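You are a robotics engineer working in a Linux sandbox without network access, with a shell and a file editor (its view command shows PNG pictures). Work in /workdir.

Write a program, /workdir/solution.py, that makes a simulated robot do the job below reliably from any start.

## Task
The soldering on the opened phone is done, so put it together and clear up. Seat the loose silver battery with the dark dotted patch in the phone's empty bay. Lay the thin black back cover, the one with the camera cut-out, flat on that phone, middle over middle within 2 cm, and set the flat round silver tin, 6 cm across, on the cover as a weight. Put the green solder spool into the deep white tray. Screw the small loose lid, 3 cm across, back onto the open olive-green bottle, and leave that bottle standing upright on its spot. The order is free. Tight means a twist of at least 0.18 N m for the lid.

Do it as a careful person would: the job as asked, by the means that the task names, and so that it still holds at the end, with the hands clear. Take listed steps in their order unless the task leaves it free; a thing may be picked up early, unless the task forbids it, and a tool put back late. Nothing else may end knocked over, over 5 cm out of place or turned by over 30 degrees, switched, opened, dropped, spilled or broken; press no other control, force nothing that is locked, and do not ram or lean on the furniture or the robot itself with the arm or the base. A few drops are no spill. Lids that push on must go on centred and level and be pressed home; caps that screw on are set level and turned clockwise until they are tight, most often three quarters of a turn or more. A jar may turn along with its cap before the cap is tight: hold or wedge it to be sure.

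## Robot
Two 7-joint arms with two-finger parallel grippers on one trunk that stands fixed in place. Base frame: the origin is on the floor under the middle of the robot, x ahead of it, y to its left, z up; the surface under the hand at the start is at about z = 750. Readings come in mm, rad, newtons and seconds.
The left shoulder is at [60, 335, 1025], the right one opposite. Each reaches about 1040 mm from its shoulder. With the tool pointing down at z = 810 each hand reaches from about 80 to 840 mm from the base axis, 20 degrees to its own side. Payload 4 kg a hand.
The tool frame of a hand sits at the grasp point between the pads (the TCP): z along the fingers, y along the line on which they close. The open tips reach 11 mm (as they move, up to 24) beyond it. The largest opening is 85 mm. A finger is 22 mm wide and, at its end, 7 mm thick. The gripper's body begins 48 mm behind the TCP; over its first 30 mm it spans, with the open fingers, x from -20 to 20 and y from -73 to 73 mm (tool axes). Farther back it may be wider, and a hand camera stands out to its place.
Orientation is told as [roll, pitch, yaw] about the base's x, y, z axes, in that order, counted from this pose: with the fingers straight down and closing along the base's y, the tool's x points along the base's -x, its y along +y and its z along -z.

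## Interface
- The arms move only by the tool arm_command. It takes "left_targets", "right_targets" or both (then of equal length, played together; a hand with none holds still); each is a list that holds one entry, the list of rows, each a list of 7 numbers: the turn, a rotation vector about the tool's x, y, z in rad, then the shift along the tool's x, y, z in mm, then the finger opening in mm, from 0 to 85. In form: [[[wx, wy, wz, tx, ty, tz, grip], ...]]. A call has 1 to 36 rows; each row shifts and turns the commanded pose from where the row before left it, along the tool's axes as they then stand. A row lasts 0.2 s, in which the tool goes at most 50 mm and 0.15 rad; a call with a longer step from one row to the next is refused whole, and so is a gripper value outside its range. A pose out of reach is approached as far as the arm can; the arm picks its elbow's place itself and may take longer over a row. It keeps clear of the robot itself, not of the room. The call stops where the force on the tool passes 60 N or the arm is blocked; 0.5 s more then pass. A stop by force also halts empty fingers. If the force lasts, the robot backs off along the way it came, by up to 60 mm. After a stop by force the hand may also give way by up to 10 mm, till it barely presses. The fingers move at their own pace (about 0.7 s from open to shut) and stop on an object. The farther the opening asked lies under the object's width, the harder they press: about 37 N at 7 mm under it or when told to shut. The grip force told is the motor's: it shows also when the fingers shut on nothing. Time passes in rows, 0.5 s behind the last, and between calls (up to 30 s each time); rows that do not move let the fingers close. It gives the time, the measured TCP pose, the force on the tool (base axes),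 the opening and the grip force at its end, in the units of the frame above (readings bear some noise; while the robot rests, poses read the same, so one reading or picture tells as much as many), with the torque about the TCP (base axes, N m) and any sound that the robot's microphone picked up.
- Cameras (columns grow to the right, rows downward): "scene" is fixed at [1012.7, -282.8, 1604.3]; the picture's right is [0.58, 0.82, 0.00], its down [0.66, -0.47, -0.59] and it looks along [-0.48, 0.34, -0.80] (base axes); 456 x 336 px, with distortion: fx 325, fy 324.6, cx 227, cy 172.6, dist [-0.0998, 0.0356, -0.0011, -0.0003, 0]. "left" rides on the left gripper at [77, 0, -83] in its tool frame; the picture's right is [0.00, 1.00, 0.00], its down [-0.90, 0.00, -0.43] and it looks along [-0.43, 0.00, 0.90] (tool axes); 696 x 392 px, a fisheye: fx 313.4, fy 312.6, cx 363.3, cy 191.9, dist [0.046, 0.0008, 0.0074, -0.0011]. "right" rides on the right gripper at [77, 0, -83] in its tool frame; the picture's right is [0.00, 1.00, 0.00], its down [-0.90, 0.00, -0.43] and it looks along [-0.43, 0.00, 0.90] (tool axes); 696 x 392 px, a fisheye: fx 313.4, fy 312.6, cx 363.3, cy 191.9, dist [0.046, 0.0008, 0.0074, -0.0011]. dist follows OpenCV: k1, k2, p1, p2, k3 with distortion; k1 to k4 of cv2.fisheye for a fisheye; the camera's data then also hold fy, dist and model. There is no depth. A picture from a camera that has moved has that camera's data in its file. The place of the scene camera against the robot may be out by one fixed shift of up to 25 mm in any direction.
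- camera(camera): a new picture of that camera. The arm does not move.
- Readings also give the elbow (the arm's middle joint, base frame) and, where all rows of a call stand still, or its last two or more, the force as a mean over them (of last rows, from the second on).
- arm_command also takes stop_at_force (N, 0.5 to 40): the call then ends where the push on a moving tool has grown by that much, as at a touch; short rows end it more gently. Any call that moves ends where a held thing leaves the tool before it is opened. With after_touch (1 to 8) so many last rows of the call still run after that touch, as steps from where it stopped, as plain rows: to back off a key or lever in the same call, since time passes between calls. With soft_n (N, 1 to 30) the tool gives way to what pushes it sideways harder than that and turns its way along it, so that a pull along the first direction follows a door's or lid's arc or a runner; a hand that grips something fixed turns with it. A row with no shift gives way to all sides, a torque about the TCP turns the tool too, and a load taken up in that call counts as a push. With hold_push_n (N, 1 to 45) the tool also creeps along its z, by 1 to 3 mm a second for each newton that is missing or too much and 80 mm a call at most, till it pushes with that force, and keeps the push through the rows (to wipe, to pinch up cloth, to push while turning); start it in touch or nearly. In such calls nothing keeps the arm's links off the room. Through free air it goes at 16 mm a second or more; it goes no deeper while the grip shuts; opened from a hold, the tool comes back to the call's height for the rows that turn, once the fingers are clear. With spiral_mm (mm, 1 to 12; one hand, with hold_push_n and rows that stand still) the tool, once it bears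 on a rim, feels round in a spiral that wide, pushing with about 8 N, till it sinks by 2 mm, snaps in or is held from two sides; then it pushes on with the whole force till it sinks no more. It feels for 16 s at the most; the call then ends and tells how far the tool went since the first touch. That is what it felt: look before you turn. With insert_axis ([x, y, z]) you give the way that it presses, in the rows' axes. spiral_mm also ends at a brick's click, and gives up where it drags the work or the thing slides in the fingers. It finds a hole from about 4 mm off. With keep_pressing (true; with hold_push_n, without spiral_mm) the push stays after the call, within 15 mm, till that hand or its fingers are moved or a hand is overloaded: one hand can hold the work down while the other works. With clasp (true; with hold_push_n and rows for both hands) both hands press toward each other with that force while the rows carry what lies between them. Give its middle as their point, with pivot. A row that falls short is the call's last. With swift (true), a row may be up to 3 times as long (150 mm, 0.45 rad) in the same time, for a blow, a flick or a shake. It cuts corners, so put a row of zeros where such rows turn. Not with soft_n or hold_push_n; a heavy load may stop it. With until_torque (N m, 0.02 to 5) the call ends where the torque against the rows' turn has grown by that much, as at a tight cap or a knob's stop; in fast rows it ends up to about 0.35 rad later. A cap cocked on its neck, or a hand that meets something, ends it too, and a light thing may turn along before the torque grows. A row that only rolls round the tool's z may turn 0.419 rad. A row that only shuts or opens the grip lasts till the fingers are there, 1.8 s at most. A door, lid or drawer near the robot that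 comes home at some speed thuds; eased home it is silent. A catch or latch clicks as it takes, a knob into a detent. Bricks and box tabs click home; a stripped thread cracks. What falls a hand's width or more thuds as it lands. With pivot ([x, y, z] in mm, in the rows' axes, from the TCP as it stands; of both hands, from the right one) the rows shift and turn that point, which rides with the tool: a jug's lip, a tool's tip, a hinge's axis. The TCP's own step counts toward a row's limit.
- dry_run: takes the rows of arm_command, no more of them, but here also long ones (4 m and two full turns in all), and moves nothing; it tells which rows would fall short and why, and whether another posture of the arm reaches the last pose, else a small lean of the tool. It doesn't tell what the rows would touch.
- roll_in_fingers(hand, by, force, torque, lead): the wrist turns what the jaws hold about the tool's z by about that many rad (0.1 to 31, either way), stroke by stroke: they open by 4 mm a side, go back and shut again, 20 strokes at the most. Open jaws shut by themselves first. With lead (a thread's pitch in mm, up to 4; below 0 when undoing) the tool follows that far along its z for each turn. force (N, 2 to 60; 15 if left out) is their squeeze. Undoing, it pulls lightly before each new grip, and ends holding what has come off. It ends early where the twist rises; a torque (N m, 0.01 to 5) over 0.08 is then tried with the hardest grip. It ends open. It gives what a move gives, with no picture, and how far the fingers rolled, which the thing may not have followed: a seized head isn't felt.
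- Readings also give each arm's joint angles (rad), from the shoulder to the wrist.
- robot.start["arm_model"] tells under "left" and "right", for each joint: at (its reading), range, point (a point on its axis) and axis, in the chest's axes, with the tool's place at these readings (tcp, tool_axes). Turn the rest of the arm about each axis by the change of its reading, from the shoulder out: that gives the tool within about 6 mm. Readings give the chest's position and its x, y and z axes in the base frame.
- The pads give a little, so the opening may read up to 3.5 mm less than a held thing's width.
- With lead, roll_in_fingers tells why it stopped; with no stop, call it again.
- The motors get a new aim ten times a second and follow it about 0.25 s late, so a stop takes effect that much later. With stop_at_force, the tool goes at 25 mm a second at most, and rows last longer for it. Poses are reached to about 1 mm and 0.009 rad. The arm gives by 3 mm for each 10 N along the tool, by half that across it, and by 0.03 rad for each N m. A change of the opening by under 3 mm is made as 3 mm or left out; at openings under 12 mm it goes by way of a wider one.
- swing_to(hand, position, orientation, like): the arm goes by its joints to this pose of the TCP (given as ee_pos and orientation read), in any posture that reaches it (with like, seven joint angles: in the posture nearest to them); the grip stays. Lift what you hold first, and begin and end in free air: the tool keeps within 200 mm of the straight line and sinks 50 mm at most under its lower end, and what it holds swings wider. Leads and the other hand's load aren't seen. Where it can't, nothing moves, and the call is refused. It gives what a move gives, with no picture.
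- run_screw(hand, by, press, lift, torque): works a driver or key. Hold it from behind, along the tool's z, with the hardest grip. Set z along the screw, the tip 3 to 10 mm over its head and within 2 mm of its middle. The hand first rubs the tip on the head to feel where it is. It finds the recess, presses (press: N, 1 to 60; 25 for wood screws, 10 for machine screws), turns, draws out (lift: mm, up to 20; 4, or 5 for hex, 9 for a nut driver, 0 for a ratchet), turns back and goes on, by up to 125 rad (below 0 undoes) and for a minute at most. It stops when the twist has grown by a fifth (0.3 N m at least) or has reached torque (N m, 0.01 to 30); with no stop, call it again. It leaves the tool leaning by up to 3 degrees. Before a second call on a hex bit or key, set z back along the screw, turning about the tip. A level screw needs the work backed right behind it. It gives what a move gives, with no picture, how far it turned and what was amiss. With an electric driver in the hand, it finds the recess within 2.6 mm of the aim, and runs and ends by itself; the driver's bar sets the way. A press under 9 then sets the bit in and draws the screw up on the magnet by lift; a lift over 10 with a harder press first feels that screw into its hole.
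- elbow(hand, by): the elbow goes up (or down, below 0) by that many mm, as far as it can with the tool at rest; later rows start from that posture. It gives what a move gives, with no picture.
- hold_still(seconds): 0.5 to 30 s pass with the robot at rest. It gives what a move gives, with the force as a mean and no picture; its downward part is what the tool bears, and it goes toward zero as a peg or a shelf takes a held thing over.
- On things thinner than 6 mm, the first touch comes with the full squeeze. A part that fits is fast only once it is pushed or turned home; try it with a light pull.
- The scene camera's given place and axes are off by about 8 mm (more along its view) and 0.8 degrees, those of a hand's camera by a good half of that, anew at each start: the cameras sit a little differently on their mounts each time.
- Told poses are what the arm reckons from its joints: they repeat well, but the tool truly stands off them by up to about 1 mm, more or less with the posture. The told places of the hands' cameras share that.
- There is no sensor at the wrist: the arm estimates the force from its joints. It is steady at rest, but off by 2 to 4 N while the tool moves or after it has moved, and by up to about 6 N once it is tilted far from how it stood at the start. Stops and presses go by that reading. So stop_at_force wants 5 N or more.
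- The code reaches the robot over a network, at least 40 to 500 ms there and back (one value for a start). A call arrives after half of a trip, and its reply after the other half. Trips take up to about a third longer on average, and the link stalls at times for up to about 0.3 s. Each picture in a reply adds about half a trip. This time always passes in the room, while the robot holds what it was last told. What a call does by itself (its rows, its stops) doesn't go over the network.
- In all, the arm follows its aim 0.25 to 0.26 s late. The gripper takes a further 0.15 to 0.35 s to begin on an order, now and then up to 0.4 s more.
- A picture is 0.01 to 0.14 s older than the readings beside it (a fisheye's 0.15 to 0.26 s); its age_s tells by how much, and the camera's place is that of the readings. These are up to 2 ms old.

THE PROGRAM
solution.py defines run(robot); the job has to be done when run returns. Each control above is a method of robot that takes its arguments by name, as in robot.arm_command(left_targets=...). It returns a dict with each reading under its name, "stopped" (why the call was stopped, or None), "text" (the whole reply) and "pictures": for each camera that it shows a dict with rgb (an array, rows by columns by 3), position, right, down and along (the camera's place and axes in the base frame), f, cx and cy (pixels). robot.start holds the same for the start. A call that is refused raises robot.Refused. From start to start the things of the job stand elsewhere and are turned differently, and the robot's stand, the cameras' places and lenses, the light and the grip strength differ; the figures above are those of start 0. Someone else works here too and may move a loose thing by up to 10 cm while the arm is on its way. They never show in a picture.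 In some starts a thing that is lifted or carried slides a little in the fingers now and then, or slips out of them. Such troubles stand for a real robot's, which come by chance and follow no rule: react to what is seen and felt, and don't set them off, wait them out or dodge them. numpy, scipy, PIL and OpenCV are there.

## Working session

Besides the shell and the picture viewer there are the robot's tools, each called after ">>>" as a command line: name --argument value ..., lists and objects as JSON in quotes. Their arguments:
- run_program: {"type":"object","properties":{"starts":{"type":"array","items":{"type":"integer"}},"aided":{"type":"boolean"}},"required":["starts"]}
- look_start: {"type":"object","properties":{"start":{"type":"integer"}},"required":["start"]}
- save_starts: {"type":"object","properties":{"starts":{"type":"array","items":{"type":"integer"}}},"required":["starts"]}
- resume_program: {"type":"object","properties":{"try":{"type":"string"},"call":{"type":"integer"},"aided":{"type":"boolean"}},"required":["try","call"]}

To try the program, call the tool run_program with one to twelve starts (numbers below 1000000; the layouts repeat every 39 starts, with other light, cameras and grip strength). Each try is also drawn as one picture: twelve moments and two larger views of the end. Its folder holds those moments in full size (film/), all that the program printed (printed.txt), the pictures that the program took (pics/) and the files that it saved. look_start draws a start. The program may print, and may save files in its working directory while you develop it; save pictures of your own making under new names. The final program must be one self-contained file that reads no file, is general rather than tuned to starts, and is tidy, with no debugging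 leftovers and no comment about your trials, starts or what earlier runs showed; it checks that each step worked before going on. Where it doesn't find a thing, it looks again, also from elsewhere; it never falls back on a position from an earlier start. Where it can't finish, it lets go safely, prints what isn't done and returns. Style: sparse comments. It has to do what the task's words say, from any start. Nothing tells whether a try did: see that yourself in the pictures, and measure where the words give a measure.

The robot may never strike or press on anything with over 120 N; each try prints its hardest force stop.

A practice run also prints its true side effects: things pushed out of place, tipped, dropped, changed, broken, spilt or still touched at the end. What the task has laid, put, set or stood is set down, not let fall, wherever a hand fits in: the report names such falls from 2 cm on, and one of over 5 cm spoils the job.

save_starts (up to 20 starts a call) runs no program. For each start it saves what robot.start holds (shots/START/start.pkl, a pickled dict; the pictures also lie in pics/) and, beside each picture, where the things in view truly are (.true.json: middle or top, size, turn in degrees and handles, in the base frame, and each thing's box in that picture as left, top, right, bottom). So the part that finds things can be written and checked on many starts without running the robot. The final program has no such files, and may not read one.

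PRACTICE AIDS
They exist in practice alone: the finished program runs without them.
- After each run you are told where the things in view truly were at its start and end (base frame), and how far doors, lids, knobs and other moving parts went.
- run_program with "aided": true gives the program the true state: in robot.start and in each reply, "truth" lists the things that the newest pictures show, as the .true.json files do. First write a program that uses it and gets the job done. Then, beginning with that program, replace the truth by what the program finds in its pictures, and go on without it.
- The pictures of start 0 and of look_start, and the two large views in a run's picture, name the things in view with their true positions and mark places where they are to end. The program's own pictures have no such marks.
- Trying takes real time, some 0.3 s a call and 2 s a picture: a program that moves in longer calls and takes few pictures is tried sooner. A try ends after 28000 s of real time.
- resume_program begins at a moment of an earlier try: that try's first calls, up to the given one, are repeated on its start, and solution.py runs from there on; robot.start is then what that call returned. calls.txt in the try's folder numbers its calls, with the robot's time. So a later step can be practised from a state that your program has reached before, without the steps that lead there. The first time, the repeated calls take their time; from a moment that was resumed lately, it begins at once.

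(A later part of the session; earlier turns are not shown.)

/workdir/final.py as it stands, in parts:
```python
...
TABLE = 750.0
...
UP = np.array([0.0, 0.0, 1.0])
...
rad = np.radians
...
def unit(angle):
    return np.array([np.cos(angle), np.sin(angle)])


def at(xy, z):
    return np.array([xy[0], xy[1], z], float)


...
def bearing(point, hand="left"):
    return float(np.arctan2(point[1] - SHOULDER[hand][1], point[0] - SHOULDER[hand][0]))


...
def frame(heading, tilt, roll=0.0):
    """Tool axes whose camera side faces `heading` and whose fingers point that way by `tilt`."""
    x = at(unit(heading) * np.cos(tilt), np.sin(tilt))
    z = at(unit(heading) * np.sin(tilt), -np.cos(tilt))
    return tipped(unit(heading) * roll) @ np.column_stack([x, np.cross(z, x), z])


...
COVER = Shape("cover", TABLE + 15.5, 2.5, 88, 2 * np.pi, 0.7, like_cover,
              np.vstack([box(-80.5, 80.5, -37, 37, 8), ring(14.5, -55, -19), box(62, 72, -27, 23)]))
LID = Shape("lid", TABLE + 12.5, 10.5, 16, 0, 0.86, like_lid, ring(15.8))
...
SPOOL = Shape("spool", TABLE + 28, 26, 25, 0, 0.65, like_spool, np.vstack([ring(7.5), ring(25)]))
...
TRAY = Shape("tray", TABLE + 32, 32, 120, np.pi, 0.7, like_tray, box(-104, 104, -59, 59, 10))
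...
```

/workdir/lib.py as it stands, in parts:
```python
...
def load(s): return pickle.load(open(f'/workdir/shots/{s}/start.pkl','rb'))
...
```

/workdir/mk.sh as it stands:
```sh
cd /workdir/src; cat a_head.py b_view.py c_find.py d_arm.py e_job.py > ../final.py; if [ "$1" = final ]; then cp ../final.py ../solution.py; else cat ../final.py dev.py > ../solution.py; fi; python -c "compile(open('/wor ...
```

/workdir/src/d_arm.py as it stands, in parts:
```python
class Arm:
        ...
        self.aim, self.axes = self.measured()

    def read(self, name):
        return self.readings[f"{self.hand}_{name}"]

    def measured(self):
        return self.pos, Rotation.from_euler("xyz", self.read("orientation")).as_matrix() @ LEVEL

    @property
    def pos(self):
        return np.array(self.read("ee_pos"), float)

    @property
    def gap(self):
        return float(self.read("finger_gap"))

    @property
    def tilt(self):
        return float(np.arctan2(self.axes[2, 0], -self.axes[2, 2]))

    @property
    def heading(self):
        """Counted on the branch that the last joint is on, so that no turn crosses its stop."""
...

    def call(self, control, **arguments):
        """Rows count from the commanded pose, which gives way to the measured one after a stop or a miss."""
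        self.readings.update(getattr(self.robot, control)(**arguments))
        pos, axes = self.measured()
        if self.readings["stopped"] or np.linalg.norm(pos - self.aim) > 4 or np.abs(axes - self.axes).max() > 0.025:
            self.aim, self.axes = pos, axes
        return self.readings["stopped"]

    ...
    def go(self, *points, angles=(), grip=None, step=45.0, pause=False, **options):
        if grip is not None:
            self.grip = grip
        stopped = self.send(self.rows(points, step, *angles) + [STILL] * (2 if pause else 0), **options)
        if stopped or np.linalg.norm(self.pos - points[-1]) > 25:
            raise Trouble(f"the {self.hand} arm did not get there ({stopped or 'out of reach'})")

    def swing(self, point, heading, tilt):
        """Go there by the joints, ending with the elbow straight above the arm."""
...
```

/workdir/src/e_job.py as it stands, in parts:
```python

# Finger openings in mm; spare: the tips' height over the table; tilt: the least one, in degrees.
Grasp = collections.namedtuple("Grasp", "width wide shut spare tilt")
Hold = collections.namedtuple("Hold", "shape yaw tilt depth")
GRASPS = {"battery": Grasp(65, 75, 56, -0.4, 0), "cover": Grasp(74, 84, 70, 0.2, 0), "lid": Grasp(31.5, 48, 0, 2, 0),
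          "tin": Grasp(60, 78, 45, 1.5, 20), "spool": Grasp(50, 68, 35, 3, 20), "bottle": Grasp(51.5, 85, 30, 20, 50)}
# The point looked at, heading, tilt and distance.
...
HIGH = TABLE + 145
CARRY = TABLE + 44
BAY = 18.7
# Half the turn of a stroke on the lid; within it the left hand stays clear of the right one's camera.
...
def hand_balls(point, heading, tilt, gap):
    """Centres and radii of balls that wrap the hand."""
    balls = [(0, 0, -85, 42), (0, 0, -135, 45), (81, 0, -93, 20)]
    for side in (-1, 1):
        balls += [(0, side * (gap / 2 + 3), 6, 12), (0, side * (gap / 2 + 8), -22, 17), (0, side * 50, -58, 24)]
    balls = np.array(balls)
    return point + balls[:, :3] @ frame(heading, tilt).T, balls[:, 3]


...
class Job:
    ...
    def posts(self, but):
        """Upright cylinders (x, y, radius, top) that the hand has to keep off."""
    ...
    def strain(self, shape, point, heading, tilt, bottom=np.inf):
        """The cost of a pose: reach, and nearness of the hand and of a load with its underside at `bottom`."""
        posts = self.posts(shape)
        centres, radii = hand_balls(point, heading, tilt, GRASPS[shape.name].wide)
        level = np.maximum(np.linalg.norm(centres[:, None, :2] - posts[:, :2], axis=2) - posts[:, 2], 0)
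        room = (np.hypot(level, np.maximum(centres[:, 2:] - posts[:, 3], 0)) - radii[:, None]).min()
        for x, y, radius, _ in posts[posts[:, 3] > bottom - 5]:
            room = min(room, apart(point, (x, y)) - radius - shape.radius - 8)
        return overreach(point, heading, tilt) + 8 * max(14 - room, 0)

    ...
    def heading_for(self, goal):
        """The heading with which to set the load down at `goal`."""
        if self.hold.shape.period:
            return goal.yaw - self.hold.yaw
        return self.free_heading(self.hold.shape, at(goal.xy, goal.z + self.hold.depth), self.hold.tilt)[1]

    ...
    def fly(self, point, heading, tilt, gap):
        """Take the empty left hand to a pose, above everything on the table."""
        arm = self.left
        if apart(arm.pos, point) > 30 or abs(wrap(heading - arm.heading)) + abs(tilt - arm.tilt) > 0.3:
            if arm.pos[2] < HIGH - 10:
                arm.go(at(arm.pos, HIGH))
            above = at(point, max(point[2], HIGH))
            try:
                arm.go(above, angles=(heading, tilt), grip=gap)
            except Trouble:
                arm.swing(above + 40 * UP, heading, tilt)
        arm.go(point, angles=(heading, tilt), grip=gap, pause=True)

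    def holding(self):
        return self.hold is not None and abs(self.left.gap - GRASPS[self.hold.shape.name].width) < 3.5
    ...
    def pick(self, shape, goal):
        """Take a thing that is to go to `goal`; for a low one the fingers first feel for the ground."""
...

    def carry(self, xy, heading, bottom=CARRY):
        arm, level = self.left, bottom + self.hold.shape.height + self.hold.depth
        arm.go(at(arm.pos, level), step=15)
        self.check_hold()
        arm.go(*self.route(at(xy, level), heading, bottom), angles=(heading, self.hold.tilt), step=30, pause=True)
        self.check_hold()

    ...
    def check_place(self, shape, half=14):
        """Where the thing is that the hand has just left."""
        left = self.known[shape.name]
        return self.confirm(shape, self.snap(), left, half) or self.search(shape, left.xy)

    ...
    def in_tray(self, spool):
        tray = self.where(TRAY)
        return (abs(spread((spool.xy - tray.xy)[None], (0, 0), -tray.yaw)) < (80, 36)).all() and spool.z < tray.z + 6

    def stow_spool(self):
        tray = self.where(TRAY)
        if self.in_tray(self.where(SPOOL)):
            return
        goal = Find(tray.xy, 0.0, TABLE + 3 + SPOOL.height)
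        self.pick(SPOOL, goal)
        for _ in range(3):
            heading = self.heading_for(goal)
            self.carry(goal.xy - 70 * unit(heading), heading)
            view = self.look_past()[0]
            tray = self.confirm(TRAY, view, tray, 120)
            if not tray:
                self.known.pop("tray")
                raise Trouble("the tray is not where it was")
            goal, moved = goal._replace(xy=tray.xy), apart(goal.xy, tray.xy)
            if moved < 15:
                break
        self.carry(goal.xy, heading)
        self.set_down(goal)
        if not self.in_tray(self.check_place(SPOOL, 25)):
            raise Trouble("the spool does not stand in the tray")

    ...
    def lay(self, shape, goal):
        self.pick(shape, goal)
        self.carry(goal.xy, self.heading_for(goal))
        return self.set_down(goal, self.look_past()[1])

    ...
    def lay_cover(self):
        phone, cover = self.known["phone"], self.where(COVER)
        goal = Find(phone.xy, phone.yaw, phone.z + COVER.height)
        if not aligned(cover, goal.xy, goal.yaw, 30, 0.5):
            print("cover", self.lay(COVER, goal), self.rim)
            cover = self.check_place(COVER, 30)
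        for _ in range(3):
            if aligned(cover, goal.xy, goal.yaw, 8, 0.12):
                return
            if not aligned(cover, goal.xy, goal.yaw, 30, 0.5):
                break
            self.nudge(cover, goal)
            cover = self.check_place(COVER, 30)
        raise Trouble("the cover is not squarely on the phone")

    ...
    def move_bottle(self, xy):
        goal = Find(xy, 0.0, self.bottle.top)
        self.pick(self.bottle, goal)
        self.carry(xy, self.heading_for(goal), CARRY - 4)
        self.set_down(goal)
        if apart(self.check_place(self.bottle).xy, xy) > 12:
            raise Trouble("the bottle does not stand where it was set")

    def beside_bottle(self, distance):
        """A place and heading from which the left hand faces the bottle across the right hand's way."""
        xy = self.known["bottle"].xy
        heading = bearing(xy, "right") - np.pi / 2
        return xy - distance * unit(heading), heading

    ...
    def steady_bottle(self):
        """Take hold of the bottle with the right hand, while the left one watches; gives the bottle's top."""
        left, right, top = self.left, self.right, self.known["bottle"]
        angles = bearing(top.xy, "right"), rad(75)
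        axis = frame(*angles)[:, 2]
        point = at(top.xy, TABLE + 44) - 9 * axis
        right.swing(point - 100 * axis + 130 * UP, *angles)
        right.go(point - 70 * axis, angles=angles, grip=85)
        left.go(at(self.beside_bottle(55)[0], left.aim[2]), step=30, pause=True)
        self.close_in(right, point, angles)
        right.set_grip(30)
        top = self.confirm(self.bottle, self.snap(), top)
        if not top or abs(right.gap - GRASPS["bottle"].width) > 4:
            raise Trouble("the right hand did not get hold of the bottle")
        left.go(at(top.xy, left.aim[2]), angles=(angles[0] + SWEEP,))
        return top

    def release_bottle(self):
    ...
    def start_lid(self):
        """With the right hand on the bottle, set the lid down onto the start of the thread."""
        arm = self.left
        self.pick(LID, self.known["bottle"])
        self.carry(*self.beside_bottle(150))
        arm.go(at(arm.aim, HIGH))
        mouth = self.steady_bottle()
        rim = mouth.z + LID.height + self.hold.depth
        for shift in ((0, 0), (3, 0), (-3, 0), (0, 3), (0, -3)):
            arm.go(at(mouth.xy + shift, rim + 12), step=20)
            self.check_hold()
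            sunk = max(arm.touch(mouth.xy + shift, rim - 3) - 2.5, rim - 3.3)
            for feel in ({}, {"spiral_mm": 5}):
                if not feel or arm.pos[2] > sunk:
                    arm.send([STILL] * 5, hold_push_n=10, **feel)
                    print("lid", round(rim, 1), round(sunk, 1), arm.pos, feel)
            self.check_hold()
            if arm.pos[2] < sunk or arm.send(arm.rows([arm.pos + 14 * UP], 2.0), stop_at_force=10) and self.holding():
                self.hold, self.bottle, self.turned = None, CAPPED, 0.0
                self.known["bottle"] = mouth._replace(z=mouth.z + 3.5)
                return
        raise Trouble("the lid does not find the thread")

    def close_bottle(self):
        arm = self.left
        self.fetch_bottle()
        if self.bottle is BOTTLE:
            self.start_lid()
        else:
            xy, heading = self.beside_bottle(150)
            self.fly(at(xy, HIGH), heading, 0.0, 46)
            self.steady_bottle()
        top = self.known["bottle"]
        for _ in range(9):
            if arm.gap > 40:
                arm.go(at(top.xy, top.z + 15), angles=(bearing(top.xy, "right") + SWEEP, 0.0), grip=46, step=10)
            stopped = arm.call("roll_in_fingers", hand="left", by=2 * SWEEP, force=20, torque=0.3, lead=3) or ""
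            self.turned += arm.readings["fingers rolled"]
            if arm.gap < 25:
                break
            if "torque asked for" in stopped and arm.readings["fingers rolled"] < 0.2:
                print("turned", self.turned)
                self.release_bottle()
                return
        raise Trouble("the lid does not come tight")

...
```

```bash
cd /workdir; rm -rf src_026; cp -r src src_026; python - <<'E'
import re
p='src/e_job.py'; s=open(p).read()
def rep(a,b,n=1):
    global s
    assert s.count(a)==n,(a,s.count(a))
    s=s.replace(a,b)
rep('''# Finger openings in mm; spare: the tips' height over the table; tilt: the least one, in degrees.
Grasp = collections.namedtuple("Grasp", "width wide shut spare tilt")''','''# Finger openings; spare: the tips' height over the ground; lift: the load's, with room for it to slide; least tilt.
Grasp = collections.namedtuple("Grasp", "width wide shut spare lift tilt")''')
rep('''GRASPS = {"battery": Grasp(65, 75, 56, -0.4, 0), "cover": Grasp(74, 84, 70, 0.2, 0), "lid": Grasp(31.5, 48, 0, 2, 0),
          "tin": Grasp(60, 78, 45, 1.5, 20), "spool": Grasp(50, 68, 35, 3, 20), "bottle": Grasp(51.5, 85, 30, 20, 50)}''',
'''GRASPS = {"battery": Grasp(65, 75, 56, -0.4, 46, 0), "cover": Grasp(74, 84, 70, 0.2, 44, 0),
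          "lid": Grasp(31.5, 48, 0, 2, 48, 0), "tin": Grasp(60, 78, 45, 1.5, 52, 20),
          "spool": Grasp(50, 68, 35, 3, 64, 20), "bottle": Grasp(51.5, 85, 30, 27, 46, 50)}''')
rep("CARRY = TABLE + 44\n","")
rep("balls = [(0, 0, -85, 42), (0, 0, -135, 45), (81, 0, -93, 20)]","balls = [(0, 0, -90, 52), (0, 0, -135, 50), (81, 0, -93, 20)]")
rep("posts[posts[:, 3] > bottom - 5]","posts[posts[:, 3] > bottom - min(shape.height, 25)]")
rep('''            above = at(point, max(point[2], HIGH))
            try:
                arm.go(above, angles=(heading, tilt), grip=gap)
            except Trouble:
                arm.swing(above + 40 * UP, heading, tilt)
''','''            above = at(point, max(point[2], HIGH))
            if not arm.twisted:
                with contextlib.suppress(Trouble):
                    arm.go(above, angles=(heading, tilt), grip=gap)
            if arm.twisted or np.linalg.norm(arm.pos - above) > 10:
                arm.go(at(arm.pos, max(arm.pos[2], HIGH + 40)))
                arm.swing(above + 40 * UP, heading, tilt)
''')
rep('''    def carry(self, xy, heading, bottom=CARRY):
        arm, level = self.left, bottom + self.hold.shape.height + self.hold.depth
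''','''    def carry(self, xy, heading):
        arm, bottom = self.left, TABLE + GRASPS[self.hold.shape.name].lift
        level = bottom + self.hold.shape.height + self.hold.depth
''')
rep("self.carry(xy, self.heading_for(goal), CARRY - 4)","self.carry(xy, self.heading_for(goal))")
rep('''        if not self.in_tray(self.check_place(SPOOL, 25)):
            raise''','''        self.check_place(TRAY, 30)
        if not self.in_tray(self.check_place(SPOOL, 25)):
            raise''')
rep('''rad(75)
        axis = frame(*angles)[:, 2]
        point = at(top.xy, TABLE + 44) - 9 * axis''','''rad(72)
        axis = frame(*angles)[:, 2]
        point = at(top.xy, TABLE + 52) - 9 * axis''')
rep('''        self.carry(*self.beside_bottle(150))
        arm.go(at(arm.aim, HIGH))
''','''        xy, heading = self.beside_bottle(150)
        self.carry(bottle.xy - 130 * unit(bearing(bottle.xy)), heading)
        arm.go(at(arm.aim, HIGH - 30), at(xy, HIGH), step=30)
''')
rep('''        arm = self.left
        self.pick(LID, self.known["bottle"])
''','''        arm, bottle = self.left, self.known["bottle"]
        self.pick(LID, bottle)
''')
open(p,'w').write(s)
p='src/d_arm.py'; s=open(p).read()
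rep('''    def call(self, control''','''    @property
    def twisted(self):
        """Whether the elbow has swung far out or the wrist has flipped."""
        joints = self.read("joint angles")
        return abs(joints[2]) > 1.1 or abs(joints[4]) > 1.8

    def call(self, control''')
open(p,'w').write(s)
E
python - <<'E'
import pickle,glob,numpy as np
for d in sorted(glob.glob('/workdir/runs/02[46]_*')):
    L=pickle.load(open(d+'/log.pkl','rb'))
    q=np.array([r['left_joint angles'] for n,k,r in L[4:] if 'left_joint angles' in r])
    print(d[-12:],np.round(np.abs(q).max(0),2),np.round(q[:,5].min(),2), (np.abs(q[:,2])>1.1).sum(),(np.abs(q[:,4])>1.8).sum())
E
```

```text
s/024_start0 [1.3  1.27 1.2  2.28 0.87 1.46 2.39] -0.86 5 0
s/024_start1 [1.29 1.23 1.19 2.31 1.2  1.42 2.39] -0.86 2 0
s/024_start2 [1.29 1.5  2.02 2.3  2.62 1.98 3.06] -1.98 13 47
s/024_start3 [1.29 1.27 1.21 2.34 0.88 1.5  2.4 ] -0.73 2 0
/026_start29 [1.54 1.28 1.2  2.33 1.01 1.39 2.4 ] -0.85 15 0
s/026_start4 [1.61 1.27 1.4  2.42 2.74 1.54 2.5 ] -0.67 6 13
s/026_start6 [1.29 1.79 2.1  2.41 2.73 2.05 3.07] -2.05 31 9
s/026_start7 [1.62 1.48 1.4  2.35 1.27 1.45 2.39] -0.73 4 0
s/026_start8 [1.29 1.44 1.2  2.19 2.11 1.41 2.39] -1.03 2 7
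s/026_start9 [1.3  1.38 1.21 2.34 1.14 1.45 2.4 ] -0.88 2 0
```

```bash
cd /workdir; sed -i 's/abs(joints\[2\]) > 1.1 or/abs(joints[2]) > 1.6 or/' src/d_arm.py; python - <<'E'
p='/workdir/src/e_job.py'; s=open(p).read()
def rep(a,b,n=1):
    global s
    assert s.count(a)==n,(a,s.count(a))
    s=s.replace(a,b)
rep('''            print("cover", self.lay(COVER, goal), self.rim)
''','''            self.lay(COVER, goal)
''')
rep('''                    print("lid", round(rim, 1), round(sunk, 1), arm.pos, feel)
''','')
rep('''            if arm.gap < 25:
                break
            if "torque asked for" in stopped and arm.readings["fingers rolled"] < 0.2:
                print("turned", self.turned)
                self.release_bottle()
''','''            stuck = "torque asked for" in stopped and arm.readings["fingers rolled"] < 0.2
            if arm.gap < 25 or (stuck and self.turned < 2.5):
                break
            if stuck:
                self.release_bottle()
''')
open(p,'w').write(s)
E
sh mk.sh
```

```text
1152 ../final.py
```

>>> run_program --starts '[6,7,10,11,12,13,14,15]' --aided true

```text
start 6: the program ran to its end; ended at 889 s after 431 calls; force stops 0; side effects: none; picture: runs/027_start6/film.png
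truly, at the start (base frame, mm): phone battery middle [599.0, 254.0, 754.0], turned -175.0 degrees; phone battery bay top [392.0, 48.0, 756.0], turned 85.0 degrees; back cover middle [550.0, 103.0, 765.0], turned -85.0 degrees; opened phone middle [390.0, 30.0, 757.0], turned 85.0 degrees; alcohol pad tin middle [893.0, 342.0, 757.0], turned 2.0 degrees; solder spool middle [489.0, 284.0, 765.0], turned -93.0 degrees; white tray top [785.0, -75.0, 753.0], turned 67.0 degrees; flux bottle middle [875.0, 223.0, 791.0], turned 73.0 degrees; lamp head middle [471.0, -230.0, 1115.0], turned to -0.0 degrees (shut 0.0, open 50.0); mouse wheel middle [454.0, 376.0, 777.0], turned to -0.0 degrees (shut 0.0, open 360.0); secondary mouse button middle [455.0, 359.0, 771.0], turned to -0.0 degrees (shut 0.0, open 2.0); primary mouse button middle [456.0, 393.0, 771.0], turned to -0.0 degrees (shut 0.0, open 2.0); job sheet middle [514.0, 390.0, 752.0], its own corners [[455.0, 455.0, 750.0], [435.0, 352.0, 752.0], [572.0, 324.0, 752.0], [593.0, 427.0, 752.0]], 100% lying open; mouse pad middle [506.0, 315.0, 751.0], turned -90.0 degrees; computer mouse middle [426.0, 376.0, 771.0], turned -91.0 degrees; connector bracket middle [433.0, 254.0, 753.0], turned -140.0 degrees
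truly, at the end (base frame, mm): back cover middle [389.0, 31.0, 763.0], turned 85.0 degrees; opened phone middle [391.0, 30.0, 757.0], turned 85.0 degrees; solder spool middle [786.0, -73.0, 767.0], turned -76.0 degrees; white tray top [785.0, -75.0, 753.0], turned 67.0 degrees; flux bottle middle [876.0, 223.0, 791.0], turned 71.0 degrees; lid middle [876.0, 223.0, 831.0], turned -179.0 degrees; cleaning sponge middle [800.0, 250.0, 761.0]; lid middle [1000.0, 150.0, 860.0], turned -90.0 degrees; needle cap middle [1011.0, 297.0, 798.0], turned -90.0 degrees; alcohol bottle middle [1000.0, 150.0, 806.0], turned -90.0 degrees; toothbrush middle [805.0, 390.0, 758.0], turned -86.0 degrees; needle bottle middle [1000.0, 280.0, 774.0], turned -90.0 degrees; desolder wick reel middle [643.0, 100.0, 766.0], turned -80.0 degrees; board holder middle [615.0, 124.0, 764.0], turned -90.0 degrees; lamp head middle [471.0, -230.0, 1115.0], turned to -0.0 degrees (shut 0.0, open 50.0); small plastic cup middle [1000.0, 50.0, 770.0], turned -90.0 degrees
truly, parts that move: lamp head turns from 0 (shut) to 50 (open) degrees: -0 at the start, -0 to -0 on the way, -0 at the end; mouse wheel turns from 0 (shut) to 360 (open) degrees: -0 at the start, -0 to -0 on the way, -0 at the end; secondary mouse button turns from 0 (shut) to 2 (open) degrees: -0 at the start, -0 to -0 on the way, -0 at the end; primary mouse button turns from 0 (shut) to 2 (open) degrees: -0 at the start, -0 to -0 on the way, -0 at the end; tweezers leg turns from 0 (shut) to 4 (open) degrees: -0 at the start, -0 to -0 on the way, -0 at the end; holder jaw slides from 0 (shut) to 35 (open) mm: -0 at the start, -0 to -0 on the way, -0 at the end; heating plate switch slides from 0 (shut) to 8 (open) mm: -0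 at the start, -0 to -0 on the way, -0 at the end; fan switch slides from 0 (shut) to 6 (open) mm: -0 at the start, -0 to -0 on the way, -0 at the end
stow_spool: the tray was not found
stow_spool: the tray was not found
stow_spool: the tray was not found
stow_spool: the tray was not found
stow_spool: the tray was not found
stow_spool: the tray was not found
Not done: spool into the tray
t 888.9

start 7: the program ran to its end; ended at 645 s after 382 calls; force stops 0; side effects: none; picture: runs/027_start7/film.png
truly, at the start (base frame, mm): phone battery middle [559.0, 267.0, 754.0], turned 144.0 degrees; phone battery bay top [424.0, -5.0, 755.0], turned -90.0 degrees; back cover middle [550.0, 103.0, 765.0], turned -85.0 degrees; opened phone middle [424.0, 13.0, 756.0], turned -90.0 degrees; alcohol pad tin middle [820.0, 100.0, 757.0], turned 86.0 degrees; solder spool middle [384.0, 277.0, 765.0], turned -14.0 degrees; white tray top [729.0, -133.0, 753.0], turned -90.0 degrees; flux bottle middle [890.0, 176.0, 791.0], turned -171.0 degrees; lamp head middle [471.0, -230.0, 1115.0], turned to -0.0 degrees (shut 0.0, open 50.0); secondary mouse button middle [455.0, 359.0, 771.0], turned to -0.0 degrees (shut 0.0, open 2.0); mouse pad middle [506.0, 315.0, 751.0], turned -90.0 degrees; gooseneck lamp middle [511.0, -281.0, 947.0], turned -90.0 degrees; primary mouse button middle [456.0, 393.0, 771.0], turned to -0.0 degrees (shut 0.0, open 2.0); lid middle [410.0, 150.0, 758.0], turned -90.0 degrees; computer mouse middle [426.0, 376.0, 771.0], turned -91.0 degrees; sim card holder middle [498.0, 115.0, 755.0], turned -85.0 degrees
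truly, at the end (base frame, mm): phone battery bay top [424.0, -4.0, 755.0], turned -90.0 degrees; back cover middle [424.0, 14.0, 762.0], turned -90.0 degrees; opened phone middle [424.0, 14.0, 756.0], turned -90.0 degrees; alcohol pad tin middle [424.0, 12.0, 770.0], turned 60.0 degrees; solder spool middle [723.0, -138.0, 767.0], turned -18.0 degrees; white tray top [729.0, -134.0, 753.0], turned -90.0 degrees; flux bottle middle [933.0, 253.0, 791.0], turned 150.0 degrees; lid middle [933.0, 253.0, 831.0], turned 109.0 degrees; lid middle [1000.0, 150.0, 860.0], turned -90.0 degrees; needle cap middle [1011.0, 297.0, 798.0], turned -90.0 degrees; cleaning sponge middle [800.0, 250.0, 761.0]; needle bottle middle [1000.0, 280.0, 774.0], turned -90.0 degrees; alcohol bottle middle [1000.0, 150.0, 806.0], turned -90.0 degrees; toothbrush middle [805.0, 390.0, 758.0], turned -86.0 degrees; small plastic cup middle [1000.0, 50.0, 770.0], turned -90.0 degrees; lamp head middle [471.0, -230.0, 1115.0], turned to -0.0 degrees (shut 0.0, open 50.0)
truly, parts that move: lamp head turns from 0 (shut) to 50 (open) degrees: -0 at the start, -0 to -0 on the way, -0 at the end; secondary mouse button turns from 0 (shut) to 2 (open) degrees: -0 at the start, -0 to -0 on the way, -0 at the end; primary mouse button turns from 0 (shut) to 2 (open) degrees: -0 at the start, -0 to -0 on the way, -0 at the end; mouse wheel turns from 0 (shut) to 360 (open) degrees: -0 at the start, -0 to -0 on the way, -0 at the end; tweezers leg turns from 0 (shut) to 4 (open) degrees: -0 at the start, -0 to -0 on the way, -0 at the end; holder jaw slides from 0 (shut) to 35 (open) mm: -0 at the start, -0 to -0 on the way, -0 at the end; heating plate switch slides from 0 (shut) to 8 (open) mm: -0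 at the start, -0 to -0 on the way, -0 at the end; fan rotor turns from 0 (shut) to 360 (open) degrees: 0 at the start, 0 to 0 on the way, 0 at the end
stow_spool: the spool does not stand in the tray
stow_spool: the tray is not where it was
seat_battery: the left arm did not get there (stopped in row 3 (left hand): the held thing left the tool; the commanded pose is now the measured one)
seat_battery: the left arm did not get there (stopped in row 10 (left hand): the held thing left the tool; the commanded pose is now the measured one)
close_bottle: the left arm did not get there (stopped in row 5 (left hand): the held thing left the tool; the commanded pose is now the measured one)
All done.
t 644.7

start 10: the program ran to its end; ended at 493 s after 210 calls; force stops 0; side effects: none; picture: runs/027_start10/film.png
truly, at the start (base frame, mm): phone battery middle [550.0, 280.0, 754.0], turned -90.0 degrees; phone battery bay top [374.0, -5.0, 755.0], turned -90.0 degrees; back cover middle [500.0, 104.0, 765.0], turned -85.0 degrees; opened phone middle [374.0, 14.0, 756.0], turned -90.0 degrees; alcohol pad tin middle [881.0, 291.0, 757.0], turned -120.0 degrees; solder spool middle [432.0, 290.0, 765.0], turned 78.0 degrees; white tray top [721.0, -146.0, 753.0], turned -98.0 degrees; flux bottle middle [821.0, 37.0, 791.0], turned 174.0 degrees; lamp head middle [421.0, -230.0, 1115.0], turned to -0.0 degrees (shut 0.0, open 50.0); gooseneck lamp middle [461.0, -280.0, 947.0], turned -90.0 degrees; fan rotor middle [494.0, -207.0, 782.0], turned to 0.0 degrees (shut 0.0, open 360.0); precision screwdriver middle [409.0, -133.0, 762.0], turned 15.0 degrees; tweezers leg middle [428.0, -125.0, 755.0], turned to -0.0 degrees (shut 0.0,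 open 4.0); tweezers middle [420.0, -127.0, 755.0], turned -130.0 degrees; crumpled tissue middle [504.0, -72.0, 763.0]; small cooling fan middle [502.0, -207.0, 770.0], turned -91.0 degrees
truly, at the end (base frame, mm): phone battery bay top [374.0, -7.0, 755.0], turned -90.0 degrees; back cover middle [374.0, 11.0, 762.0], turned -89.0 degrees; opened phone middle [374.0, 11.0, 756.0], turned -90.0 degrees; alcohol pad tin middle [376.0, 7.0, 770.0], turned -164.0 degrees; solder spool middle [720.0, -146.0, 767.0], turned 99.0 degrees; white tray top [721.0, -146.0, 753.0], turned -98.0 degrees; flux bottle middle [820.0, 36.0, 791.0], turned 171.0 degrees; lid middle [820.0, 36.0, 831.0], turned 111.0 degrees; lid middle [950.0, 150.0, 860.0], turned -90.0 degrees; small plastic cup middle [950.0, 50.0, 770.0], turned -90.0 degrees; alcohol bottle middle [950.0, 150.0, 806.0], turned -90.0 degrees; desolder wick reel middle [592.0, 100.0, 766.0], turned -80.0 degrees; big plastic cup middle [950.0, -50.0, 785.0], turned -90.0 degrees; eject pin middle [850.0, -131.0, 753.0], turned -90.0 degrees; cleaning sponge middle [750.0, 250.0, 761.0]; rosin pot middle [579.0, 18.0, 758.0], turned -90.0 degrees
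truly, parts that move: lamp head turns from 0 (shut) to 50 (open) degrees: -0 at the start, -0 to -0 on the way, -0 at the end; fan rotor turns from 0 (shut) to 360 (open) degrees: 0 at the start, 0 to 0 on the way, 0 at the end; tweezers leg turns from 0 (shut) to 4 (open) degrees: -0 at the start, -0 to -0 on the way, -0 at the end; mouse wheel turns from 0 (shut) to 360 (open) degrees: -0 at the start, -0 to -0 on the way, -0 at the end; secondary mouse button turns from 0 (shut) to 2 (open) degrees: -0 at the start, -0 to -0 on the way, -0 at the end; primary mouse button turns from 0 (shut) to 2 (open) degrees: -0 at the start, -0 to -0 on the way, -0 at the end; holder jaw slides from 0 (shut) to 35 (open) mm: -0 at the start, -0 to -0 on the way, -0 at the end; fan switch slides from 0 (shut) to 6 (open) mm: -0 at the start, -0 to -0 on the way, -0 at the end
All done.
t 492.8

start 11: the program ran to its end; ended at 774 s after 431 calls; force stops 0; side effects: none; picture: runs/027_start11/film.png
truly, at the start (base frame, mm): phone battery middle [608.0, 219.0, 754.0], turned -16.0 degrees; phone battery bay top [424.0, -55.0, 755.0], turned -90.0 degrees; back cover middle [550.0, 53.0, 765.0], turned -85.0 degrees; opened phone middle [424.0, -37.0, 756.0], turned -90.0 degrees; alcohol pad tin middle [702.0, 272.0, 757.0], turned -91.0 degrees; solder spool middle [448.0, 244.0, 765.0], turned -86.0 degrees; white tray top [769.0, -133.0, 753.0], turned 73.0 degrees; flux bottle middle [917.0, 42.0, 791.0], turned 37.0 degrees; lamp head middle [471.0, -280.0, 1115.0], turned to -0.0 degrees (shut 0.0, open 50.0); gooseneck lamp middle [511.0, -331.0, 947.0], turned -90.0 degrees; fan rotor middle [543.0, -258.0, 782.0], turned to 0.0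 degrees (shut 0.0, open 360.0); crumpled tissue middle [554.0, -122.0, 763.0]; precision screwdriver middle [459.0, -183.0, 762.0], turned 15.0 degrees; small cooling fan middle [551.0, -257.0, 770.0], turned -91.0 degrees; tweezers leg middle [478.0, -175.0, 755.0], turned to -0.0 degrees (shut 0.0, open 4.0); tweezers middle [470.0, -178.0, 755.0], turned -130.0 degrees
truly, at the end (base frame, mm): phone battery bay top [424.0, -56.0, 755.0], turned -90.0 degrees; back cover middle [424.0, -38.0, 762.0], turned -90.0 degrees; opened phone middle [424.0, -38.0, 756.0], turned -90.0 degrees; alcohol pad tin middle [421.0, -37.0, 770.0], turned -125.0 degrees; solder spool middle [768.0, -134.0, 767.0], turned -56.0 degrees; white tray top [769.0, -133.0, 753.0], turned 73.0 degrees; flux bottle middle [918.0, 41.0, 791.0], turned 42.0 degrees; lid middle [918.0, 41.0, 831.0], turned 117.0 degrees; lid middle [1000.0, 100.0, 860.0], turned -90.0 degrees; alcohol bottle middle [1000.0, 100.0, 806.0], turned -90.0 degrees; small plastic cup middle [1000.0, 0.0, 770.0], turned -90.0 degrees; cleaning sponge middle [800.0, 200.0, 761.0]; needle cap middle [1011.0, 247.0, 798.0], turned -90.0 degrees; big plastic cup middle [1000.0, -100.0, 785.0], turned -90.0 degrees; needle bottle middle [1000.0, 230.0, 774.0], turned -90.0 degrees; white tray middle [769.0, -133.0, 766.0], turned 73.0 degrees
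truly, parts that move: lamp head turns from 0 (shut) to 50 (open) degrees: -0 at the start, -0 to -0 on the way, -0 at the end; fan rotor turns from 0 (shut) to 360 (open) degrees: 0 at the start, 0 to 0 on the way, 0 at the end; tweezers leg turns from 0 (shut) to 4 (open) degrees: -0 at the start, -0 to -0 on the way, -0 at the end; mouse wheel turns from 0 (shut) to 360 (open) degrees: -0 at the start, -0 to -0 on the way, -0 at the end; secondary mouse button turns from 0 (shut) to 2 (open) degrees: -0 at the start, -0 to -0 on the way, -0 at the end; primary mouse button turns from 0 (shut) to 2 (open) degrees: -0 at the start, -0 to -0 on the way, -0 at the end; holder jaw slides from 0 (shut) to 35 (open) mm: -0 at the start, -0 to -0 on the way, -0 at the end; heating plate switch slides from 0 (shut) to 8 (open) mm: -0 at the start, -0 to -0 on the way, -0 at the end
stow_spool: the tray was not found
stow_spool: the tray was not found
stow_spool: the tray was not found
stow_spool: the tray was not found
stow_spool: the tray was not found
stow_spool: the tray was not found
Not done: spool into the tray
t 774.2

start 12: the program ran to its end; ended at 947 s after 477 calls; force stops 0; side effects: none; picture: runs/027_start12/film.png
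truly, at the start (base frame, mm): phone battery middle [600.0, 230.0, 754.0], turned -90.0 degrees; phone battery bay top [424.0, -55.0, 755.0], turned -90.0 degrees; back cover middle [550.0, 53.0, 765.0], turned -85.0 degrees; opened phone middle [424.0, -37.0, 756.0], turned -90.0 degrees; alcohol pad tin middle [874.0, 85.0, 757.0], turned -158.0 degrees; solder spool middle [505.0, 198.0, 765.0], turned 24.0 degrees; white tray top [787.0, -112.0, 753.0], turned 73.0 degrees; flux bottle middle [713.0, 142.0, 791.0], turned -116.0 degrees; lamp head middle [471.0, -280.0, 1115.0], turned to -0.0 degrees (shut 0.0, open 50.0); secondary mouse button middle [455.0, 309.0, 771.0], turned to -0.0 degrees (shut 0.0, open 2.0); primary mouse button middle [456.0, 343.0, 771.0], turned to -0.0 degrees (shut 0.0, open 2.0); mouse pad middle [506.0, 265.0, 751.0], turned -90.0 degrees; computer mouse middle [426.0, 326.0, 771.0], turned -91.0 degrees; job sheet middle [514.0, 340.0, 752.0], its own corners [[455.0, 405.0, 750.0], [435.0, 302.0, 752.0], [572.0, 274.0, 752.0], [593.0, 377.0, 752.0]], 100% lying open; lid middle [410.0, 100.0, 758.0], turned -90.0 degrees; gooseneck lamp middle [511.0, -331.0, 947.0], turned -90.0 degrees
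truly, at the end (base frame, mm): phone battery bay top [424.0, -55.0, 755.0], turned -90.0 degrees; back cover middle [424.0, -37.0, 762.0], turned -90.0 degrees; opened phone middle [424.0, -37.0, 756.0], turned -90.0 degrees; alcohol pad tin middle [422.0, -38.0, 770.0], turned 174.0 degrees; solder spool middle [788.0, -113.0, 767.0], turned 89.0 degrees; white tray top [787.0, -112.0, 753.0], turned 73.0 degrees; flux bottle middle [714.0, 140.0, 791.0], turned -132.0 degrees; lid middle [714.0, 140.0, 831.0], turned 99.0 degrees; board holder middle [615.0, 74.0, 764.0], turned -90.0 degrees; desolder wick reel middle [643.0, 50.0, 766.0], turned -80.0 degrees; holder jaw middle [615.0, 33.0, 767.0], slid to -0.0 (shut 0.0, open 35.0); cleaning sponge middle [800.0, 200.0, 761.0]; sim card middle [618.0, -4.0, 753.0], turned -98.0 degrees; phone case middle [512.0, 56.0, 758.0], turned -85.0 degrees; rosin pot middle [629.0, -32.0, 758.0], turned -90.0 degrees; sim card holder middle [498.0, 65.0, 755.0], turned -85.0 degrees
truly, parts that move: lamp head turns from 0 (shut) to 50 (open) degrees: -0 at the start, -0 to -0 on the way, -0 at the end; secondary mouse button turns from 0 (shut) to 2 (open) degrees: -0 at the start, -0 to -0 on the way, -0 at the end; primary mouse button turns from 0 (shut) to 2 (open) degrees: -0 at the start, -0 to -0 on the way, -0 at the end; mouse wheel turns from 0 (shut) to 360 (open) degrees: -0 at the start, -0 to -0 on the way, -0 at the end; holder jaw slides from 0 (shut) to 35 (open) mm: -0 at the start, -0 to -0 on the way, -0 at the end; heating plate switch slides from 0 (shut) to 8 (open) mm: -0 at the start, -0 to -0 on the way, -0 at the end; heat dial turns from 0 (shut) to 180 (open) degrees: 0 at the start,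 0 to 0 on the way, 0 at the end; fan switch slides from 0 (shut) to 6 (open) mm: -0 at the start, -0 to -0 on the way, -0 at the end
stow_spool: the tray was not found
stow_spool: the tray was not found
stow_spool: the tray was not found
stow_spool: the tray is not where it was
stow_spool: the tray was not found
stow_spool: the tray was not found
Not done: spool into the tray
t 947.2

start 13: the program ran to its end; ended at 378 s after 195 calls; force stops 0; side effects: none; picture: runs/027_start13/film.png
truly, at the start (base frame, mm): phone battery middle [550.0, 230.0, 754.0], turned -90.0 degrees; phone battery bay top [374.0, -55.0, 755.0], turned -90.0 degrees; back cover middle [500.0, 54.0, 765.0], turned -85.0 degrees; opened phone middle [374.0, -36.0, 756.0], turned -90.0 degrees; alcohol pad tin middle [775.0, 119.0, 757.0], turned 70.0 degrees; solder spool middle [335.0, 196.0, 765.0], turned 2.0 degrees; white tray top [679.0, -183.0, 753.0], turned -90.0 degrees; flux bottle middle [815.0, -63.0, 791.0], turned 74.0 degrees; lamp head middle [421.0, -280.0, 1115.0], turned to -0.0 degrees (shut 0.0, open 50.0); gooseneck lamp middle [461.0, -330.0, 947.0], turned -90.0 degrees; crumpled tissue middle [504.0, -122.0, 763.0]; opening pick middle [451.0, -104.0, 753.0], turned -123.0 degrees; silicone repair mat middle [457.0, -77.0, 753.0], turned -90.0 degrees; tweezers middle [420.0, -177.0, 755.0], turned -130.0 degrees; tweezers leg middle [428.0, -175.0, 755.0], turned to -0.0 degrees (shut 0.0, open 4.0); precision screwdriver middle [409.0, -183.0, 762.0], turned 15.0 degrees
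truly, at the end (base frame, mm): back cover middle [374.0, -37.0, 762.0], turned -90.0 degrees; solder spool middle [676.0, -182.0, 767.0], turned 79.0 degrees; white tray top [679.0, -183.0, 753.0], turned -90.0 degrees; flux bottle middle [817.0, -62.0, 791.0], turned 75.0 degrees; lid middle [817.0, -62.0, 831.0], turned 110.0 degrees; eject pin middle [850.0, -181.0, 753.0], turned -90.0 degrees; lid middle [950.0, 100.0, 860.0], turned -90.0 degrees; big plastic cup middle [950.0, -100.0, 785.0], turned -90.0 degrees; white tray middle [679.0, -183.0, 766.0], turned -90.0 degrees; small plastic cup middle [950.0, 0.0, 770.0], turned -90.0 degrees; cap of the black glue tube middle [586.0, -109.0, 770.0], turned 26.0 degrees; desolder wick reel middle [593.0, 51.0, 766.0], turned -80.0 degrees; alcohol bottle middle [950.0, 100.0, 806.0], turned -90.0 degrees; black glue tube middle [587.0, -169.0, 765.0], turned 26.0 degrees; board holder middle [565.0, 74.0, 764.0], turned -90.0 degrees; cleaning sponge middle [750.0, 200.0, 761.0]
truly, parts that move: lamp head turns from 0 (shut) to 50 (open) degrees: -0 at the start, -0 to -0 on the way, -0 at the end; tweezers leg turns from 0 (shut) to 4 (open) degrees: -0 at the start, -0 to -0 on the way, -0 at the end; secondary mouse button turns from 0 (shut) to 2 (open) degrees: -0 at the start, -0 to -0 on the way, -0 at the end; mouse wheel turns from 0 (shut) to 360 (open) degrees: -0 at the start, -0 to -0 on the way, -0 at the end; primary mouse button turns from 0 (shut) to 2 (open) degrees: -0 at the start, -0 to -0 on the way, -0 at the end; holder jaw slides from 0 (shut) to 35 (open) mm: -0 at the start, -0 to -0 on the way, -0 at the end; heating plate switch slides from 0 (shut) to 8 (open) mm: -0 at the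 start, -0 to -0 on the way, -0 at the end; fan switch slides from 0 (shut) to 6 (open) mm: -0 at the start, -0 to -0 on the way, -0 at the end
All done.
t 378.3

start 14: the program ran to its end; ended at 573 s after 302 calls; force stops 0; side effects: none; picture: runs/027_start14/film.png
truly, at the start (base frame, mm): phone battery middle [600.0, 230.0, 754.0], turned -90.0 degrees; phone battery bay top [424.0, -55.0, 755.0], turned -90.0 degrees; back cover middle [550.0, 53.0, 765.0], turned -85.0 degrees; opened phone middle [424.0, -37.0, 756.0], turned -90.0 degrees; alcohol pad tin middle [934.0, 207.0, 757.0], turned 83.0 degrees; solder spool middle [522.0, 218.0, 765.0], turned 7.0 degrees; white tray top [729.0, -183.0, 753.0], turned -90.0 degrees; flux bottle middle [939.0, 33.0, 791.0], turned 83.0 degrees; lamp head middle [471.0, -280.0, 1115.0], turned to -0.0 degrees (shut 0.0, open 50.0); secondary mouse button middle [455.0, 309.0, 771.0], turned to -0.0 degrees (shut 0.0, open 2.0); mouse wheel middle [454.0, 326.0, 777.0], turned to -0.0 degrees (shut 0.0, open 360.0); mouse pad middle [506.0, 265.0, 751.0], turned -90.0 degrees; primary mouse button middle [456.0, 343.0, 771.0], turned to -0.0 degrees (shut 0.0, open 2.0); computer mouse middle [426.0, 326.0, 771.0], turned -91.0 degrees; job sheet middle [514.0, 340.0, 752.0], its own corners [[455.0, 405.0, 750.0], [435.0, 302.0, 752.0], [572.0, 274.0, 752.0], [593.0, 377.0, 752.0]], 100% lying open; lid middle [410.0, 100.0, 758.0], turned -90.0 degrees
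truly, at the end (base frame, mm): phone battery bay top [423.0, -54.0, 755.0], turned -90.0 degrees; back cover middle [423.0, -36.0, 762.0], turned -89.0 degrees; opened phone middle [423.0, -36.0, 756.0], turned -90.0 degrees; alcohol pad tin middle [423.0, -40.0, 770.0], turned 46.0 degrees; solder spool middle [723.0, -191.0, 767.0], turned 13.0 degrees; white tray top [730.0, -184.0, 753.0], turned -90.0 degrees; flux bottle middle [941.0, 33.0, 791.0], turned 77.0 degrees; lid middle [941.0, 33.0, 831.0], turned 108.0 degrees; lid middle [1000.0, 100.0, 860.0], turned -90.0 degrees; alcohol bottle middle [1000.0, 100.0, 806.0], turned -90.0 degrees; small plastic cup middle [1000.0, 0.0, 770.0], turned -90.0 degrees; cleaning sponge middle [800.0, 200.0, 761.0]; big plastic cup middle [1000.0, -100.0, 785.0], turned -90.0 degrees; needle cap middle [1011.0, 247.0, 798.0], turned -90.0 degrees; needle bottle middle [1000.0, 230.0, 774.0], turned -90.0 degrees; eject pin middle [900.0, -181.0, 753.0], turned -90.0 degrees
truly, parts that move: lamp head turns from 0 (shut) to 50 (open) degrees: -0 at the start, -0 to -0 on the way, -0 at the end; secondary mouse button turns from 0 (shut) to 2 (open) degrees: -0 at the start, -0 to -0 on the way, -0 at the end; mouse wheel turns from 0 (shut) to 360 (open) degrees: -0 at the start, -0 to -0 on the way, -0 at the end; primary mouse button turns from 0 (shut) to 2 (open) degrees: -0 at the start, -0 to -0 on the way, -0 at the end; holder jaw slides from 0 (shut) to 35 (open) mm: -0 at the start, -0 to -0 on the way, -0 at the end; heating plate switch slides from 0 (shut) to 8 (open) mm: -0 at the start, -0 to -0 on the way, -0 at the end; fan rotor turns from 0 (shut) to 360 (open) degrees: 0 at the start, 0 to 0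 on the way, 0 at the end; fan switch slides from 0 (shut) to 6 (open) mm: -0 at the start, -0 to -0 on the way, -0 at the end
stow_spool: the spool does not stand in the tray
stow_spool: the tray is not where it was
All done.
t 572.6

start 15: the program ran to its end; ended at 846 s after 411 calls; force stops 0; side effects: none; picture: runs/027_start15/film.png
truly, at the start (base frame, mm): phone battery middle [600.0, 230.0, 754.0], turned -90.0 degrees; phone battery bay top [424.0, -55.0, 755.0], turned -90.0 degrees; back cover middle [550.0, 53.0, 765.0], turned -85.0 degrees; opened phone middle [424.0, -37.0, 756.0], turned -90.0 degrees; alcohol pad tin middle [718.0, 256.0, 757.0], turned 72.0 degrees; solder spool middle [504.0, 195.0, 765.0], turned 88.0 degrees; white tray top [814.0, -115.0, 753.0], turned 102.0 degrees; flux bottle middle [712.0, 151.0, 791.0], turned 160.0 degrees; lamp head middle [471.0, -280.0, 1115.0], turned to -0.0 degrees (shut 0.0, open 50.0); gooseneck lamp middle [511.0, -331.0, 947.0], turned -90.0 degrees; secondary mouse button middle [455.0, 309.0, 771.0], turned to -0.0 degrees (shut 0.0, open 2.0); primary mouse button middle [456.0, 343.0, 771.0], turned to -0.0 degrees (shut 0.0, open 2.0); computer mouse middle [426.0, 326.0, 771.0], turned -91.0 degrees; precision screwdriver middle [459.0, -183.0, 762.0], turned 15.0 degrees; tweezers middle [470.0, -178.0, 755.0], turned -130.0 degrees; tweezers leg middle [478.0, -175.0, 755.0], turned to -0.0 degrees (shut 0.0, open 4.0)
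truly, at the end (base frame, mm): phone battery bay top [422.0, -56.0, 755.0], turned -89.0 degrees; back cover middle [422.0, -38.0, 762.0], turned -90.0 degrees; opened phone middle [422.0, -38.0, 756.0], turned -89.0 degrees; alcohol pad tin middle [423.0, -38.0, 770.0], turned 43.0 degrees; solder spool middle [503.0, 193.0, 765.0], turned -123.0 degrees; white tray top [815.0, -116.0, 753.0], turned 102.0 degrees; flux bottle middle [712.0, 151.0, 791.0], turned 160.0 degrees; lid middle [712.0, 151.0, 831.0], turned 117.0 degrees; mouse pad middle [506.0, 265.0, 751.0], turned -90.0 degrees; job sheet middle [514.0, 340.0, 752.0], its own corners [[455.0, 405.0, 750.0], [435.0, 302.0, 752.0], [572.0, 274.0, 752.0], [593.0, 377.0, 752.0]], 100% lying open; secondary mouse button middle [455.0, 309.0, 771.0], turned to -0.0 degrees (shut 0.0, open 2.0); primary mouse button middle [456.0, 343.0, 771.0], turned to -0.0 degrees (shut 0.0, open 2.0); cleaning sponge middle [800.0, 200.0, 761.0]; board holder middle [615.0, 74.0, 764.0], turned -90.0 degrees; computer mouse middle [426.0, 326.0, 771.0], turned -91.0 degrees; toothbrush middle [805.0, 340.0, 758.0], turned -86.0 degrees
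truly, parts that move: lamp head turns from 0 (shut) to 50 (open) degrees: -0 at the start, -0 to -0 on the way, -0 at the end; secondary mouse button turns from 0 (shut) to 2 (open) degrees: -0 at the start, -0 to -0 on the way, -0 at the end; primary mouse button turns from 0 (shut) to 2 (open) degrees: -0 at the start, -0 to -0 on the way, -0 at the end; tweezers leg turns from 0 (shut) to 4 (open) degrees: -0 at the start, -0 to -0 on the way, -0 at the end; mouse wheel turns from 0 (shut) to 360 (open) degrees: -0 at the start, -0 to -0 on the way, -0 at the end; holder jaw slides from 0 (shut) to 35 (open) mm: -0 at the start, -0 to -0 on the way, -0 at the end; heating plate switch slides from 0 (shut) to 8 (open) mm: -0 at the start, -0 to -0 on the way, -0 at the end; fan rotor turns from 0 (shut) to 360 (open) degrees: 0 at the start, 0 to 0 on the way, 0 at the end
stow_spool: the spool does not stand in the tray
stow_spool: the tray is not where it was
stow_spool: the spool does not stand in the tray
stow_spool: the tray is not where it was
stow_spool: the spool does not stand in the tray
stow_spool: the tray is not where it was
Not done: spool into the tray
t 846.0
```

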